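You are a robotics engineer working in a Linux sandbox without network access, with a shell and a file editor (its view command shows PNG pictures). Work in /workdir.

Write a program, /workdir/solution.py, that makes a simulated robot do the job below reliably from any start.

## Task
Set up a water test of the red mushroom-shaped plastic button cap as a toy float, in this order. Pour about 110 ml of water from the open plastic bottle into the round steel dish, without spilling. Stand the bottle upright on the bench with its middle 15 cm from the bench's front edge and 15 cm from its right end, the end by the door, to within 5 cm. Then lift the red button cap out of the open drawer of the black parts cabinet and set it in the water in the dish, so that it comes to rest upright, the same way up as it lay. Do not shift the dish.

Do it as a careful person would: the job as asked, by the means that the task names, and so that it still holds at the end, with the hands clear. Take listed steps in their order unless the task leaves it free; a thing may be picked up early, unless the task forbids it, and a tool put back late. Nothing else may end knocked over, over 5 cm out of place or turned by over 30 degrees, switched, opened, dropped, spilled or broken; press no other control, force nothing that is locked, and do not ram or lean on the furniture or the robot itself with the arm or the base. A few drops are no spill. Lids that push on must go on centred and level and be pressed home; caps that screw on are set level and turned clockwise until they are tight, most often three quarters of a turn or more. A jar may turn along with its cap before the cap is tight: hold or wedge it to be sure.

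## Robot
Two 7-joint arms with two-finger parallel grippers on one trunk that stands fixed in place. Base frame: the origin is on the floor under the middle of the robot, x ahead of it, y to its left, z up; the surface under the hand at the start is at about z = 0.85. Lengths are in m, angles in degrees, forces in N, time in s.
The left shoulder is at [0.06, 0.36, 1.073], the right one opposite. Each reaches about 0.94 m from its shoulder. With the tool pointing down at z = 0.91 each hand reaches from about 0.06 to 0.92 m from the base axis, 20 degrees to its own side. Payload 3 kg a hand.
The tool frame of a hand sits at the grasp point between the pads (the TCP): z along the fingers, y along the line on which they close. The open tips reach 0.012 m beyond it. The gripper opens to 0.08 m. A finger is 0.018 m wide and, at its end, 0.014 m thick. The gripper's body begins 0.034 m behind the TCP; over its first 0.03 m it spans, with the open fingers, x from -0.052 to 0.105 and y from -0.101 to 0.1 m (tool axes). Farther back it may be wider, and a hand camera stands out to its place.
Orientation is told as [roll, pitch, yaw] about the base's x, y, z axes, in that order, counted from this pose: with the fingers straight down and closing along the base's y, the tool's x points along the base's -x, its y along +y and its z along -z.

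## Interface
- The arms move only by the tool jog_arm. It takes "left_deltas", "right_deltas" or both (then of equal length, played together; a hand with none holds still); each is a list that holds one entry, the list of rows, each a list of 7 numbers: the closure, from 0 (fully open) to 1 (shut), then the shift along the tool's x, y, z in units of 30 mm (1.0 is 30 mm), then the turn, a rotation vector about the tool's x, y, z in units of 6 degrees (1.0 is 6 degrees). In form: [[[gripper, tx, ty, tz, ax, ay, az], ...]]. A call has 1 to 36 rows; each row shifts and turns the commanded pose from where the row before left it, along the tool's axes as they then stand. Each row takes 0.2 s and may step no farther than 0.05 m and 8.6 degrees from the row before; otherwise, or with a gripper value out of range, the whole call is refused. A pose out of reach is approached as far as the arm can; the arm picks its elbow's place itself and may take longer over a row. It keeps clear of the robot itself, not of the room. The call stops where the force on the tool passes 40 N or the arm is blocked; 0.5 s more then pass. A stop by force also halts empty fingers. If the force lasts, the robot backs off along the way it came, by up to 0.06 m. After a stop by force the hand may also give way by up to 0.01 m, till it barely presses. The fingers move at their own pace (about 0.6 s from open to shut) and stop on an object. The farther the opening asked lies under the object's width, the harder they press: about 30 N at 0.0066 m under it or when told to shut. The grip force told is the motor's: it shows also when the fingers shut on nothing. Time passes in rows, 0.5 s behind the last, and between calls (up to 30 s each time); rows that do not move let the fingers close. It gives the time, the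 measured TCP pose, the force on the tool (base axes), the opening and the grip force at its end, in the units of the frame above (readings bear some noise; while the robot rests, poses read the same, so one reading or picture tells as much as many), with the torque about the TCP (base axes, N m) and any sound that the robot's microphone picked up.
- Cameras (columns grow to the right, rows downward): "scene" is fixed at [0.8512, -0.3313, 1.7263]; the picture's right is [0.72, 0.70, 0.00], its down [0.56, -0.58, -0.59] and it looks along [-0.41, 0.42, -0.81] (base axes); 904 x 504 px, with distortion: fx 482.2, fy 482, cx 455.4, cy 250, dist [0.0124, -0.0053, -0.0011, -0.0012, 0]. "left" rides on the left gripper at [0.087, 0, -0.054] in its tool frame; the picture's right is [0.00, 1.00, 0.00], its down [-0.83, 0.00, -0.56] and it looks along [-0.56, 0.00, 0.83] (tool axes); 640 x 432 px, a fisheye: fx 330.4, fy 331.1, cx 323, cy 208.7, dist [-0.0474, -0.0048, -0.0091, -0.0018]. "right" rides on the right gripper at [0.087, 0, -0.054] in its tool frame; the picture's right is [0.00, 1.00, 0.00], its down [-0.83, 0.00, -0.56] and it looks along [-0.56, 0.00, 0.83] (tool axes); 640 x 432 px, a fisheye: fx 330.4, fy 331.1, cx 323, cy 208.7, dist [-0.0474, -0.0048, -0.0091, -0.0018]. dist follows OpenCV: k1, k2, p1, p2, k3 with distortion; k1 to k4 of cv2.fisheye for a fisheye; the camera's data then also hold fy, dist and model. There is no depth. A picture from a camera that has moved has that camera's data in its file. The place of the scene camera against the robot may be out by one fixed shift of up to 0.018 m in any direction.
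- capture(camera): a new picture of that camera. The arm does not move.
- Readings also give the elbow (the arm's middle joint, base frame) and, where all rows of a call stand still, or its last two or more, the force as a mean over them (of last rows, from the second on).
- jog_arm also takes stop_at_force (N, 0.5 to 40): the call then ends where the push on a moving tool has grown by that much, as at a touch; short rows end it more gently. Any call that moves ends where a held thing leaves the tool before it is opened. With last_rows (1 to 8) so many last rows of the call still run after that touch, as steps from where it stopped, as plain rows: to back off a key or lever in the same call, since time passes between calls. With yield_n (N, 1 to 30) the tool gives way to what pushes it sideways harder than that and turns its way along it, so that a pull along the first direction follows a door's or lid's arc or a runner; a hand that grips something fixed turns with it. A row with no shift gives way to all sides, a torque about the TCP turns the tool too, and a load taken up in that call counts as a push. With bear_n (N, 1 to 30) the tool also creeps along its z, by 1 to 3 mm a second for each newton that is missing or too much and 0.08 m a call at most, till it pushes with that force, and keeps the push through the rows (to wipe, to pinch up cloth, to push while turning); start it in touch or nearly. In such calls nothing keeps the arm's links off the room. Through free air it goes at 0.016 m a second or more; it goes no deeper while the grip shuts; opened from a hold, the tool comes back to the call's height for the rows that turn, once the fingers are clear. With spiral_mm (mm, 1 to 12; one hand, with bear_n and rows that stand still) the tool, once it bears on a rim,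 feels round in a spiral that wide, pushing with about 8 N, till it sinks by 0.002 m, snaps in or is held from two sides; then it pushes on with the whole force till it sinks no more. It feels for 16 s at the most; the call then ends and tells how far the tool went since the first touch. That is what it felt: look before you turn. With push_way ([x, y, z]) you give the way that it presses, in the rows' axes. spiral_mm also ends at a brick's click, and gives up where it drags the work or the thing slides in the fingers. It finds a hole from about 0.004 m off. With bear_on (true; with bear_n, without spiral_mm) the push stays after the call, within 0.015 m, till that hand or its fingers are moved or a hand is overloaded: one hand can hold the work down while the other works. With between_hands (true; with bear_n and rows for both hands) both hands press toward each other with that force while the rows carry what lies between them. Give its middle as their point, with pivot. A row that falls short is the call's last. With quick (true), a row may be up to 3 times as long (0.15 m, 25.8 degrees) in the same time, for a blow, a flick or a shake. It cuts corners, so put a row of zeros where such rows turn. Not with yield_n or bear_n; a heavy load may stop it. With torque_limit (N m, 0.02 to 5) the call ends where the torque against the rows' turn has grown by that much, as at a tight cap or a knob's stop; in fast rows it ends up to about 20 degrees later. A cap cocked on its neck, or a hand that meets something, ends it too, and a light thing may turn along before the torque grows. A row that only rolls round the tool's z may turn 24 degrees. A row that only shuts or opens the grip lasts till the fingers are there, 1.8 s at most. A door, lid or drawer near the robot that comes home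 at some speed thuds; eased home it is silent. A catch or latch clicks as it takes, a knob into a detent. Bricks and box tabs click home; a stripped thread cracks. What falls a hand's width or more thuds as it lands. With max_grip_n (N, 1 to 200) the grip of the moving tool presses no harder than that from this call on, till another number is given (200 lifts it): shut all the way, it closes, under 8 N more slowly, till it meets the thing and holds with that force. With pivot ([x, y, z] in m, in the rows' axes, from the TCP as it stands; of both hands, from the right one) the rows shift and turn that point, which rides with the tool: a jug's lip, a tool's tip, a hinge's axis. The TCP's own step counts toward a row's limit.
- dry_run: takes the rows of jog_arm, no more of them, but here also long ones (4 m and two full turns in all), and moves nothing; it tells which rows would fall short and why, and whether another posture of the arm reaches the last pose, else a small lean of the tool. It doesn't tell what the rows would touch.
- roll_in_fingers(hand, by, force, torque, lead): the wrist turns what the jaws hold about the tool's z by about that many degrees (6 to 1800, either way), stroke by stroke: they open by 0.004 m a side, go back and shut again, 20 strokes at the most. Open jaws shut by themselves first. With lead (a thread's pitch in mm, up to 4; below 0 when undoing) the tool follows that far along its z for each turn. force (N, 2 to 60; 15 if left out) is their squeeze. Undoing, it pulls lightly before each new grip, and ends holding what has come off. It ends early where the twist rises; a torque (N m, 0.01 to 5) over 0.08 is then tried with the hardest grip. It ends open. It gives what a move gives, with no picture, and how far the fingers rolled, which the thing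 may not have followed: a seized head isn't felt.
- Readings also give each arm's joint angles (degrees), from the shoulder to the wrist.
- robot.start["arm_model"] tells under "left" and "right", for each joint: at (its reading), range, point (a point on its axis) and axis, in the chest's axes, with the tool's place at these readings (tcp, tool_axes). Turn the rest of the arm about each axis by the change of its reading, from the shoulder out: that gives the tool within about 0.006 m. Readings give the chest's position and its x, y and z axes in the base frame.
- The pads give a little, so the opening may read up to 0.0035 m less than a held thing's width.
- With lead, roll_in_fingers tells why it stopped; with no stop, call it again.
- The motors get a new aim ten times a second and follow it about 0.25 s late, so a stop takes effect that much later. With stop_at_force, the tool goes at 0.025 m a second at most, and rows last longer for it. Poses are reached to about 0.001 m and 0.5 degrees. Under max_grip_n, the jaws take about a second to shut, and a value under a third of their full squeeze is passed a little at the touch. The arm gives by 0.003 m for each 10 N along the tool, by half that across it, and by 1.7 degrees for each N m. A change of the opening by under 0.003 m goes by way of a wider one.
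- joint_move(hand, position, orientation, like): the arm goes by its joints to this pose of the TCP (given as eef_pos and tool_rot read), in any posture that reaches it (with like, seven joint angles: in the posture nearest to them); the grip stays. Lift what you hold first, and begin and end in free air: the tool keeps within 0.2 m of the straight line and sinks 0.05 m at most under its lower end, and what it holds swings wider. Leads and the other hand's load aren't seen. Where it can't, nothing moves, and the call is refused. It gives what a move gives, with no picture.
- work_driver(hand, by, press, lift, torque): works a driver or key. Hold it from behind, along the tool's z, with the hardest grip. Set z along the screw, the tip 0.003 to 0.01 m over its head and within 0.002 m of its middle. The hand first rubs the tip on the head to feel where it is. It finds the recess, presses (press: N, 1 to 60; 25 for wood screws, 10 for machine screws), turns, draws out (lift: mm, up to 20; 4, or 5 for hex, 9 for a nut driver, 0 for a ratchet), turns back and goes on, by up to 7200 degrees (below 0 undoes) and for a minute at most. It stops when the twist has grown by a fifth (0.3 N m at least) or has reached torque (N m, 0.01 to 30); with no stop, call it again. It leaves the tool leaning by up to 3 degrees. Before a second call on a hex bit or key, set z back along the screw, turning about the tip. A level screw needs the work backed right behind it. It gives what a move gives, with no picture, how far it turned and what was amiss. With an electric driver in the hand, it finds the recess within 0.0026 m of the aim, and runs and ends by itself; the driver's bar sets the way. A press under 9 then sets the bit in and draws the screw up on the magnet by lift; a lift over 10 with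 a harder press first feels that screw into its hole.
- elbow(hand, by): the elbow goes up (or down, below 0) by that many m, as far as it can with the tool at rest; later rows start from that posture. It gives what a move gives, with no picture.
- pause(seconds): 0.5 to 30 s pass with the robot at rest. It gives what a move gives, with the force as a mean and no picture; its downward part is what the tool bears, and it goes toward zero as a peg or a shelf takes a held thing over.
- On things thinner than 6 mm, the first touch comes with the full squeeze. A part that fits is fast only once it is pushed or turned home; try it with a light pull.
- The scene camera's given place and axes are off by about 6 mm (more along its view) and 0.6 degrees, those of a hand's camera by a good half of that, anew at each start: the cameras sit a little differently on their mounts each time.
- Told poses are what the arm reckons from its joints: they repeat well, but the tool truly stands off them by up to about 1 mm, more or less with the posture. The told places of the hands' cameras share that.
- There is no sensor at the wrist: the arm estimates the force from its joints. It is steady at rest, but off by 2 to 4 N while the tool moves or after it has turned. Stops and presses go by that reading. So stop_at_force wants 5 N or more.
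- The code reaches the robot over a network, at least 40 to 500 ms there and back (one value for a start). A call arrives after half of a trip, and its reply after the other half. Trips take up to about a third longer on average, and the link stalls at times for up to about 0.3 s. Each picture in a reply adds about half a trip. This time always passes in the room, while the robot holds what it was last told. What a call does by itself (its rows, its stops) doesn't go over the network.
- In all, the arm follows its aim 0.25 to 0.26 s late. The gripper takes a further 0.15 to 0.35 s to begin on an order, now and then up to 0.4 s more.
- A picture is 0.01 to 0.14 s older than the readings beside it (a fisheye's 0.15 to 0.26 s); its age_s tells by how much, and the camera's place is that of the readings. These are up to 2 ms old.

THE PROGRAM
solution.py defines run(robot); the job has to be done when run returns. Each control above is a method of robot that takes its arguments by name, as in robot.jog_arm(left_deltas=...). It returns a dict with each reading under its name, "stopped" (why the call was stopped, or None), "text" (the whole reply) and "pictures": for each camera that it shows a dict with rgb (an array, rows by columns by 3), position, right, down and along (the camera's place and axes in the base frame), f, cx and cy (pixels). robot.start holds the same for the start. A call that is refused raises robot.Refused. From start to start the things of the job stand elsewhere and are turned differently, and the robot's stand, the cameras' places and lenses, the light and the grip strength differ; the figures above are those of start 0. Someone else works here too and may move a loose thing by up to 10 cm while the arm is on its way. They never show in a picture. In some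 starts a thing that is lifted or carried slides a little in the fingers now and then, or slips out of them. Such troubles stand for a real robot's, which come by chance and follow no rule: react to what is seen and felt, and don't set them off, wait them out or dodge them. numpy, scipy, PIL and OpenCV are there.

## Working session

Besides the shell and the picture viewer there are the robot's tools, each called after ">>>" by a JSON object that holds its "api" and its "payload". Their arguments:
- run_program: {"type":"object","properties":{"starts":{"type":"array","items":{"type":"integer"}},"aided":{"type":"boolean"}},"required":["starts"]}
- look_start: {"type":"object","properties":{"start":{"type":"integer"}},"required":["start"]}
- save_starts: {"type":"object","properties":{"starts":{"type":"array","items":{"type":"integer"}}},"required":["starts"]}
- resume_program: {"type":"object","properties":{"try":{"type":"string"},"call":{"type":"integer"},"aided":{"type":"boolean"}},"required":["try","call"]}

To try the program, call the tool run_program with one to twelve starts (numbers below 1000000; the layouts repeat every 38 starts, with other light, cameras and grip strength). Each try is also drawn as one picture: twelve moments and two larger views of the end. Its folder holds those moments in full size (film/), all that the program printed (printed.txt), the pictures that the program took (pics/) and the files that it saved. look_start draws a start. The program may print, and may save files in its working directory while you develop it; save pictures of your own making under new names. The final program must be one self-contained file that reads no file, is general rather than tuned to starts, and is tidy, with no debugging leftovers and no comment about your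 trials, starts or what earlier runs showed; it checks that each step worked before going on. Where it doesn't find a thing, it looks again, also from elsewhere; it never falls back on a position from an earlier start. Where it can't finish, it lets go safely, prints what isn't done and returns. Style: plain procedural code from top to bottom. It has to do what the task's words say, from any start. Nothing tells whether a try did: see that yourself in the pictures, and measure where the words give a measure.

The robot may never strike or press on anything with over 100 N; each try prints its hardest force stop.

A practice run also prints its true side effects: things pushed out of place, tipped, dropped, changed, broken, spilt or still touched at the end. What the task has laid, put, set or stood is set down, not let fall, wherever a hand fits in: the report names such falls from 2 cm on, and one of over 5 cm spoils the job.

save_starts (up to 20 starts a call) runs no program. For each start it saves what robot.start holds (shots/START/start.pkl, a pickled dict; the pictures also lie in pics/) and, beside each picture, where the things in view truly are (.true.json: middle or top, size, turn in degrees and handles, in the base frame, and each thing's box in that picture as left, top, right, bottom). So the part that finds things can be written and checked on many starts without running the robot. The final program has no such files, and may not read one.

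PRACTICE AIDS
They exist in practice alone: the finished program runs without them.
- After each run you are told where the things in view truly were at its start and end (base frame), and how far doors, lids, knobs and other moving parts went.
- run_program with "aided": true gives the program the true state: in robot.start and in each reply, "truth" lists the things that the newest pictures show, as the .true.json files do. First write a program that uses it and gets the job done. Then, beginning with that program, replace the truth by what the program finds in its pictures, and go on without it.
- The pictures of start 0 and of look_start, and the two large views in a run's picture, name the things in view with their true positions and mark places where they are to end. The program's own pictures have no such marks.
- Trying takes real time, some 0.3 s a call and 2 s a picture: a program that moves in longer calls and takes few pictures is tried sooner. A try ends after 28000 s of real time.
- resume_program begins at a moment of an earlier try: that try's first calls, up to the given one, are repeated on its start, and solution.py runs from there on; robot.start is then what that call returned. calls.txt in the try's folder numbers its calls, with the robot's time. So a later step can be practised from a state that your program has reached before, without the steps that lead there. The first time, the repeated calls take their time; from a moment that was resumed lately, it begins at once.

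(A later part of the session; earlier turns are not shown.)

```bash
cd /workdir && ./lg runs/017_start64 | grep -n -B7 -m1 "left the tool" | cut -c1-260; cat > solution.py <<'EOF'
def run(robot):
    r = robot.start
    print({k: r[k] for k in r if k.startswith("right") or k in ("stopped", "sound")})
    print([l for l in r["text"].split("\n") if not l.startswith(("left", "right", "chest", "clock"))])
    r = robot.capture(camera="right")
    print([(t["name"], t["centre"], t["tilt"]) for t in r.get("truth") or [] if "bottle" in t["name"]])
EOF
```

```text
64-PIC11 r see_held_bottle<measure_water {b: [1,2,-32,3],d: [-2,0,-1],c: [1,4,0]}
65- spot bottle 0.05 None
66- spot bottle 1.0 ((1.0),([0.7298,0.0104,1.0223]))
67- ring [-1. 2.2 21.5] 0.3 10.3
68-WATER 219.0 0.47 0.37
69- plan right 1.0 0 [0.501 -0.012 1.039 -50. 10.347]
70- jog r 89.0 10 [0.579 0.054 1.039 -50.108 10.1 ] err [0.8 1.1 -0.5 -0.1 -0.2] q [53 37 5 87 -74 100 -52] F [0.9,-1.3,-2.7] o 0.0536 28.9 
71: jog r 90.8 17 [0.577 0.056 1.037 -50.103 14.6 ] err [13.2 -13.1 17.6 -0.1 -35.7] q [52 36 6 87 -71 97 -53] F [-1.7,-0.9,0.4] o 0.0 20.4 @ 5 (right hand): the held thing left the toolTraceback (most recent call last):
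  File "/workdir/./lg", line 12, in <module>
    sys.stdout.write(l)
    ~~~~~~~~~~~~~~~~^^^
BrokenPipeError: [Errno 32] Broken pipe
```

>>> {"api": "resume_program", "payload": {"try": "043_start330", "call": 30, "aided": true}}

```text
start 330: the program ran to its end; ended at 70 s after 1 calls; force stops 0; side effects: water bottle is still touched; picture: runs/044_start330/film.png
truly, at the start (base frame, m): distilled water bottle middle [0.732, 0.006, 0.929], turned -126.0 degrees; parts dish middle [0.52, -0.029, 0.867], turned 44.0 degrees; bench front strip top [0.41, 0.65, 0.85], turned -90.0 degrees; mushroom button cap middle [0.877, 0.021, 0.907], turned -90.0 degrees; lid middle [0.6, -0.18, 0.858], turned -90.0 degrees
truly, at the end (base frame, m): distilled water bottle middle [0.732, 0.007, 0.929], turned -124.0 degrees; parts dish middle [0.52, -0.029, 0.867], turned 44.0 degrees; bench front strip top [0.41, 0.65, 0.85], turned -90.0 degrees; mushroom button cap middle [0.877, 0.021, 0.907], turned -90.0 degrees; project box middle [0.877, 0.021, 0.886], turned -90.0 degrees; bottom-row far-right drawer middle [0.903, 0.021, 0.889], slid to 0.115 (shut 0.0, open 0.118); small motor middle [0.934, 0.007, 0.881], turned -10.0 degrees; battery box middle [0.974, 0.029, 1.013], turned -91.0 degrees; narrow perfboard middle [0.98, 0.035, 0.962], turned -90.0 degrees; small perfboard middle [0.981, -0.004, 0.957], turned -89.0 degrees; lid middle [0.6, -0.18, 0.858], turned -90.0 degrees; control knob middle [0.98, 0.118, 0.956], turned -90.0 degrees; printed block middle [1.009, 0.021, 1.007], turned -90.0 degrees; third-lowest-row far-right drawer middle [1.018, 0.021, 1.011], slid to 0.0 (shut 0.0, open 0.118); second-lowest-row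 far-right drawer middle [1.018, 0.021, 0.95], slid to 0.0 (shut 0.0, open 0.118); fourth-lowest-row far-right drawer middle [1.019, -0.009, 1.067], slid to 0.0 (shut 0.0, open 0.118)
truly, parts that move: servos drawer slides from 0 (shut) to 118 (open) mm: 0 at the start, 0 to 0 on the way, 0 at the end; batteries drawer slides from 0 (shut) to 118 (open) mm: 0 at the start, 0 to 0 on the way, 0 at the end; fifth-lowest-row fourth-from-left drawer slides from 0 (shut) to 118 (open) mm: 0 at the start, 0 to 0 on the way, 0 at the end; fifth-lowest-row fifth-from-left drawer slides from 0 (shut) to 118 (open) mm: 0 at the start, 0 to 0 on the way, 0 at the end; bolts drawer slides from 0 (shut) to 118 (open) mm: 0 at the start, 0 to 0 on the way, 0 at the end; servo angle dial turns from -90 (shut) to 90 (open) degrees: -0 at the start, -0 to -0 on the way, -0 at the end; servo tester switch turns from -12 (shut) to 12 (open) degrees: -12 at the start, -12 to -12 on the way, -12 at the end; bottom-row far-right drawer slides from 0 (shut) to 118 (open) mm: 115 at the start, 115 to 115 on the way, 115 at the end
{'stopped': 'stopped in row 9 (right hand): the held thing left the tool; the commanded pose is now the measured one', 'right_eef_pos': [0.7304, 0.0094, 0.9994], 'right_tool_rot': [0.5, 79.9, 130.6], 'right_ft_force': [-0.4, -1.2, -1.7], 'right_wrist_torque': [-0.03, -0.19, 0.1], 'right_opening': 0.0348, 'right_finger_force': 0.0, 'right_joint angles': [43.4, 52.9, 1.2, 66.8, -80.1, 88.9, -60.1], 'right_elbow': [0.2779, -0.152, 1.198], "right joints allow a turn about the tool's z of": [180.0, -140.0]}
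['stopped in row 9 (right hand): the held thing left the tool; the commanded pose is now the measured one']
[('distilled water bottle', [0.732, 0.007, 0.929], 1)]
```

>>> {"api": "resume_program", "payload": {"try": "043_start330", "call": 31, "aided": true}}

```text
start 330: the program ran to its end; ended at 72 s after 1 calls; force stops 0; side effects: none; picture: runs/045_start330/film.png
truly, at the start (base frame, m): distilled water bottle middle [0.732, 0.006, 0.929], turned -126.0 degrees; parts dish middle [0.52, -0.029, 0.867], turned 44.0 degrees; bench front strip top [0.41, 0.65, 0.85], turned -90.0 degrees; mushroom button cap middle [0.877, 0.021, 0.907], turned -90.0 degrees; lid middle [0.6, -0.18, 0.858], turned -90.0 degrees
truly, at the end (base frame, m): distilled water bottle middle [0.73, 0.006, 0.929], turned -124.0 degrees; bench front strip top [0.41, 0.65, 0.85], turned -90.0 degrees; mushroom button cap middle [0.877, 0.021, 0.907], turned -90.0 degrees; project box middle [0.877, 0.021, 0.886], turned -90.0 degrees; bottom-row far-right drawer middle [0.903, 0.021, 0.889], slid to 0.115 (shut 0.0, open 0.118); small motor middle [0.934, 0.007, 0.881], turned -10.0 degrees; battery box middle [0.974, 0.029, 1.013], turned -91.0 degrees; narrow perfboard middle [0.98, 0.035, 0.962], turned -90.0 degrees; small perfboard middle [0.981, -0.004, 0.957], turned -89.0 degrees; lid middle [0.6, -0.18, 0.858], turned -90.0 degrees; control knob middle [0.98, 0.118, 0.956], turned -90.0 degrees; printed block middle [1.009, 0.021, 1.007], turned -90.0 degrees; third-lowest-row far-right drawer middle [1.018, 0.021, 1.011], slid to 0.0 (shut 0.0, open 0.118); second-lowest-row far-right drawer middle [1.018, 0.021, 0.95], slid to 0.0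 (shut 0.0, open 0.118); fourth-lowest-row far-right drawer middle [1.019, -0.009, 1.067], slid to 0.0 (shut 0.0, open 0.118); fourth-lowest-row seventh-from-left drawer middle [1.019, 0.051, 1.067], slid to 0.0 (shut 0.0, open 0.118)
truly, parts that move: bottom-row far-right drawer slides from 0 (shut) to 118 (open) mm: 115 at the start, 115 to 115 on the way, 115 at the end; third-lowest-row far-right drawer slides from 0 (shut) to 118 (open) mm: 0 at the start, 0 to 0 on the way, 0 at the end; second-lowest-row far-right drawer slides from 0 (shut) to 118 (open) mm: 0 at the start, 0 to 0 on the way, 0 at the end; fourth-lowest-row far-right drawer slides from 0 (shut) to 118 (open) mm: 0 at the start, 0 to 0 on the way, 0 at the end; fourth-lowest-row seventh-from-left drawer slides from 0 (shut) to 118 (open) mm: 0 at the start, 0 to 0 on the way, 0 at the end
{'stopped': None, 'right_eef_pos': [0.7305, 0.0094, 0.9998], 'right_tool_rot': [0.3, 79.9, 130.5], 'right_ft_force': [0.4, 0.3, -0.5], 'right_mean force': [0.08, -0.17, -0.29], 'right_wrist_torque': [0.13, -0.15, -0.08], 'right_opening': 0.0796, 'right_finger_force': 0.1, 'right_joint angles': [43.4, 52.9, 1.2, 66.8, -80.1, 88.9, -60.1], 'right_elbow': [0.278, -0.1508, 1.198], "right joints allow a turn about the tool's z of": [180.0, -140.0]}
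[]
[('distilled water bottle', [0.73, 0.006, 0.929], 0)]
```

```bash
cd /workdir && cp final_v043.py solution.py && cmp solution.py runs/043_start340/solution.py && echo restored
```

```text
restored
```

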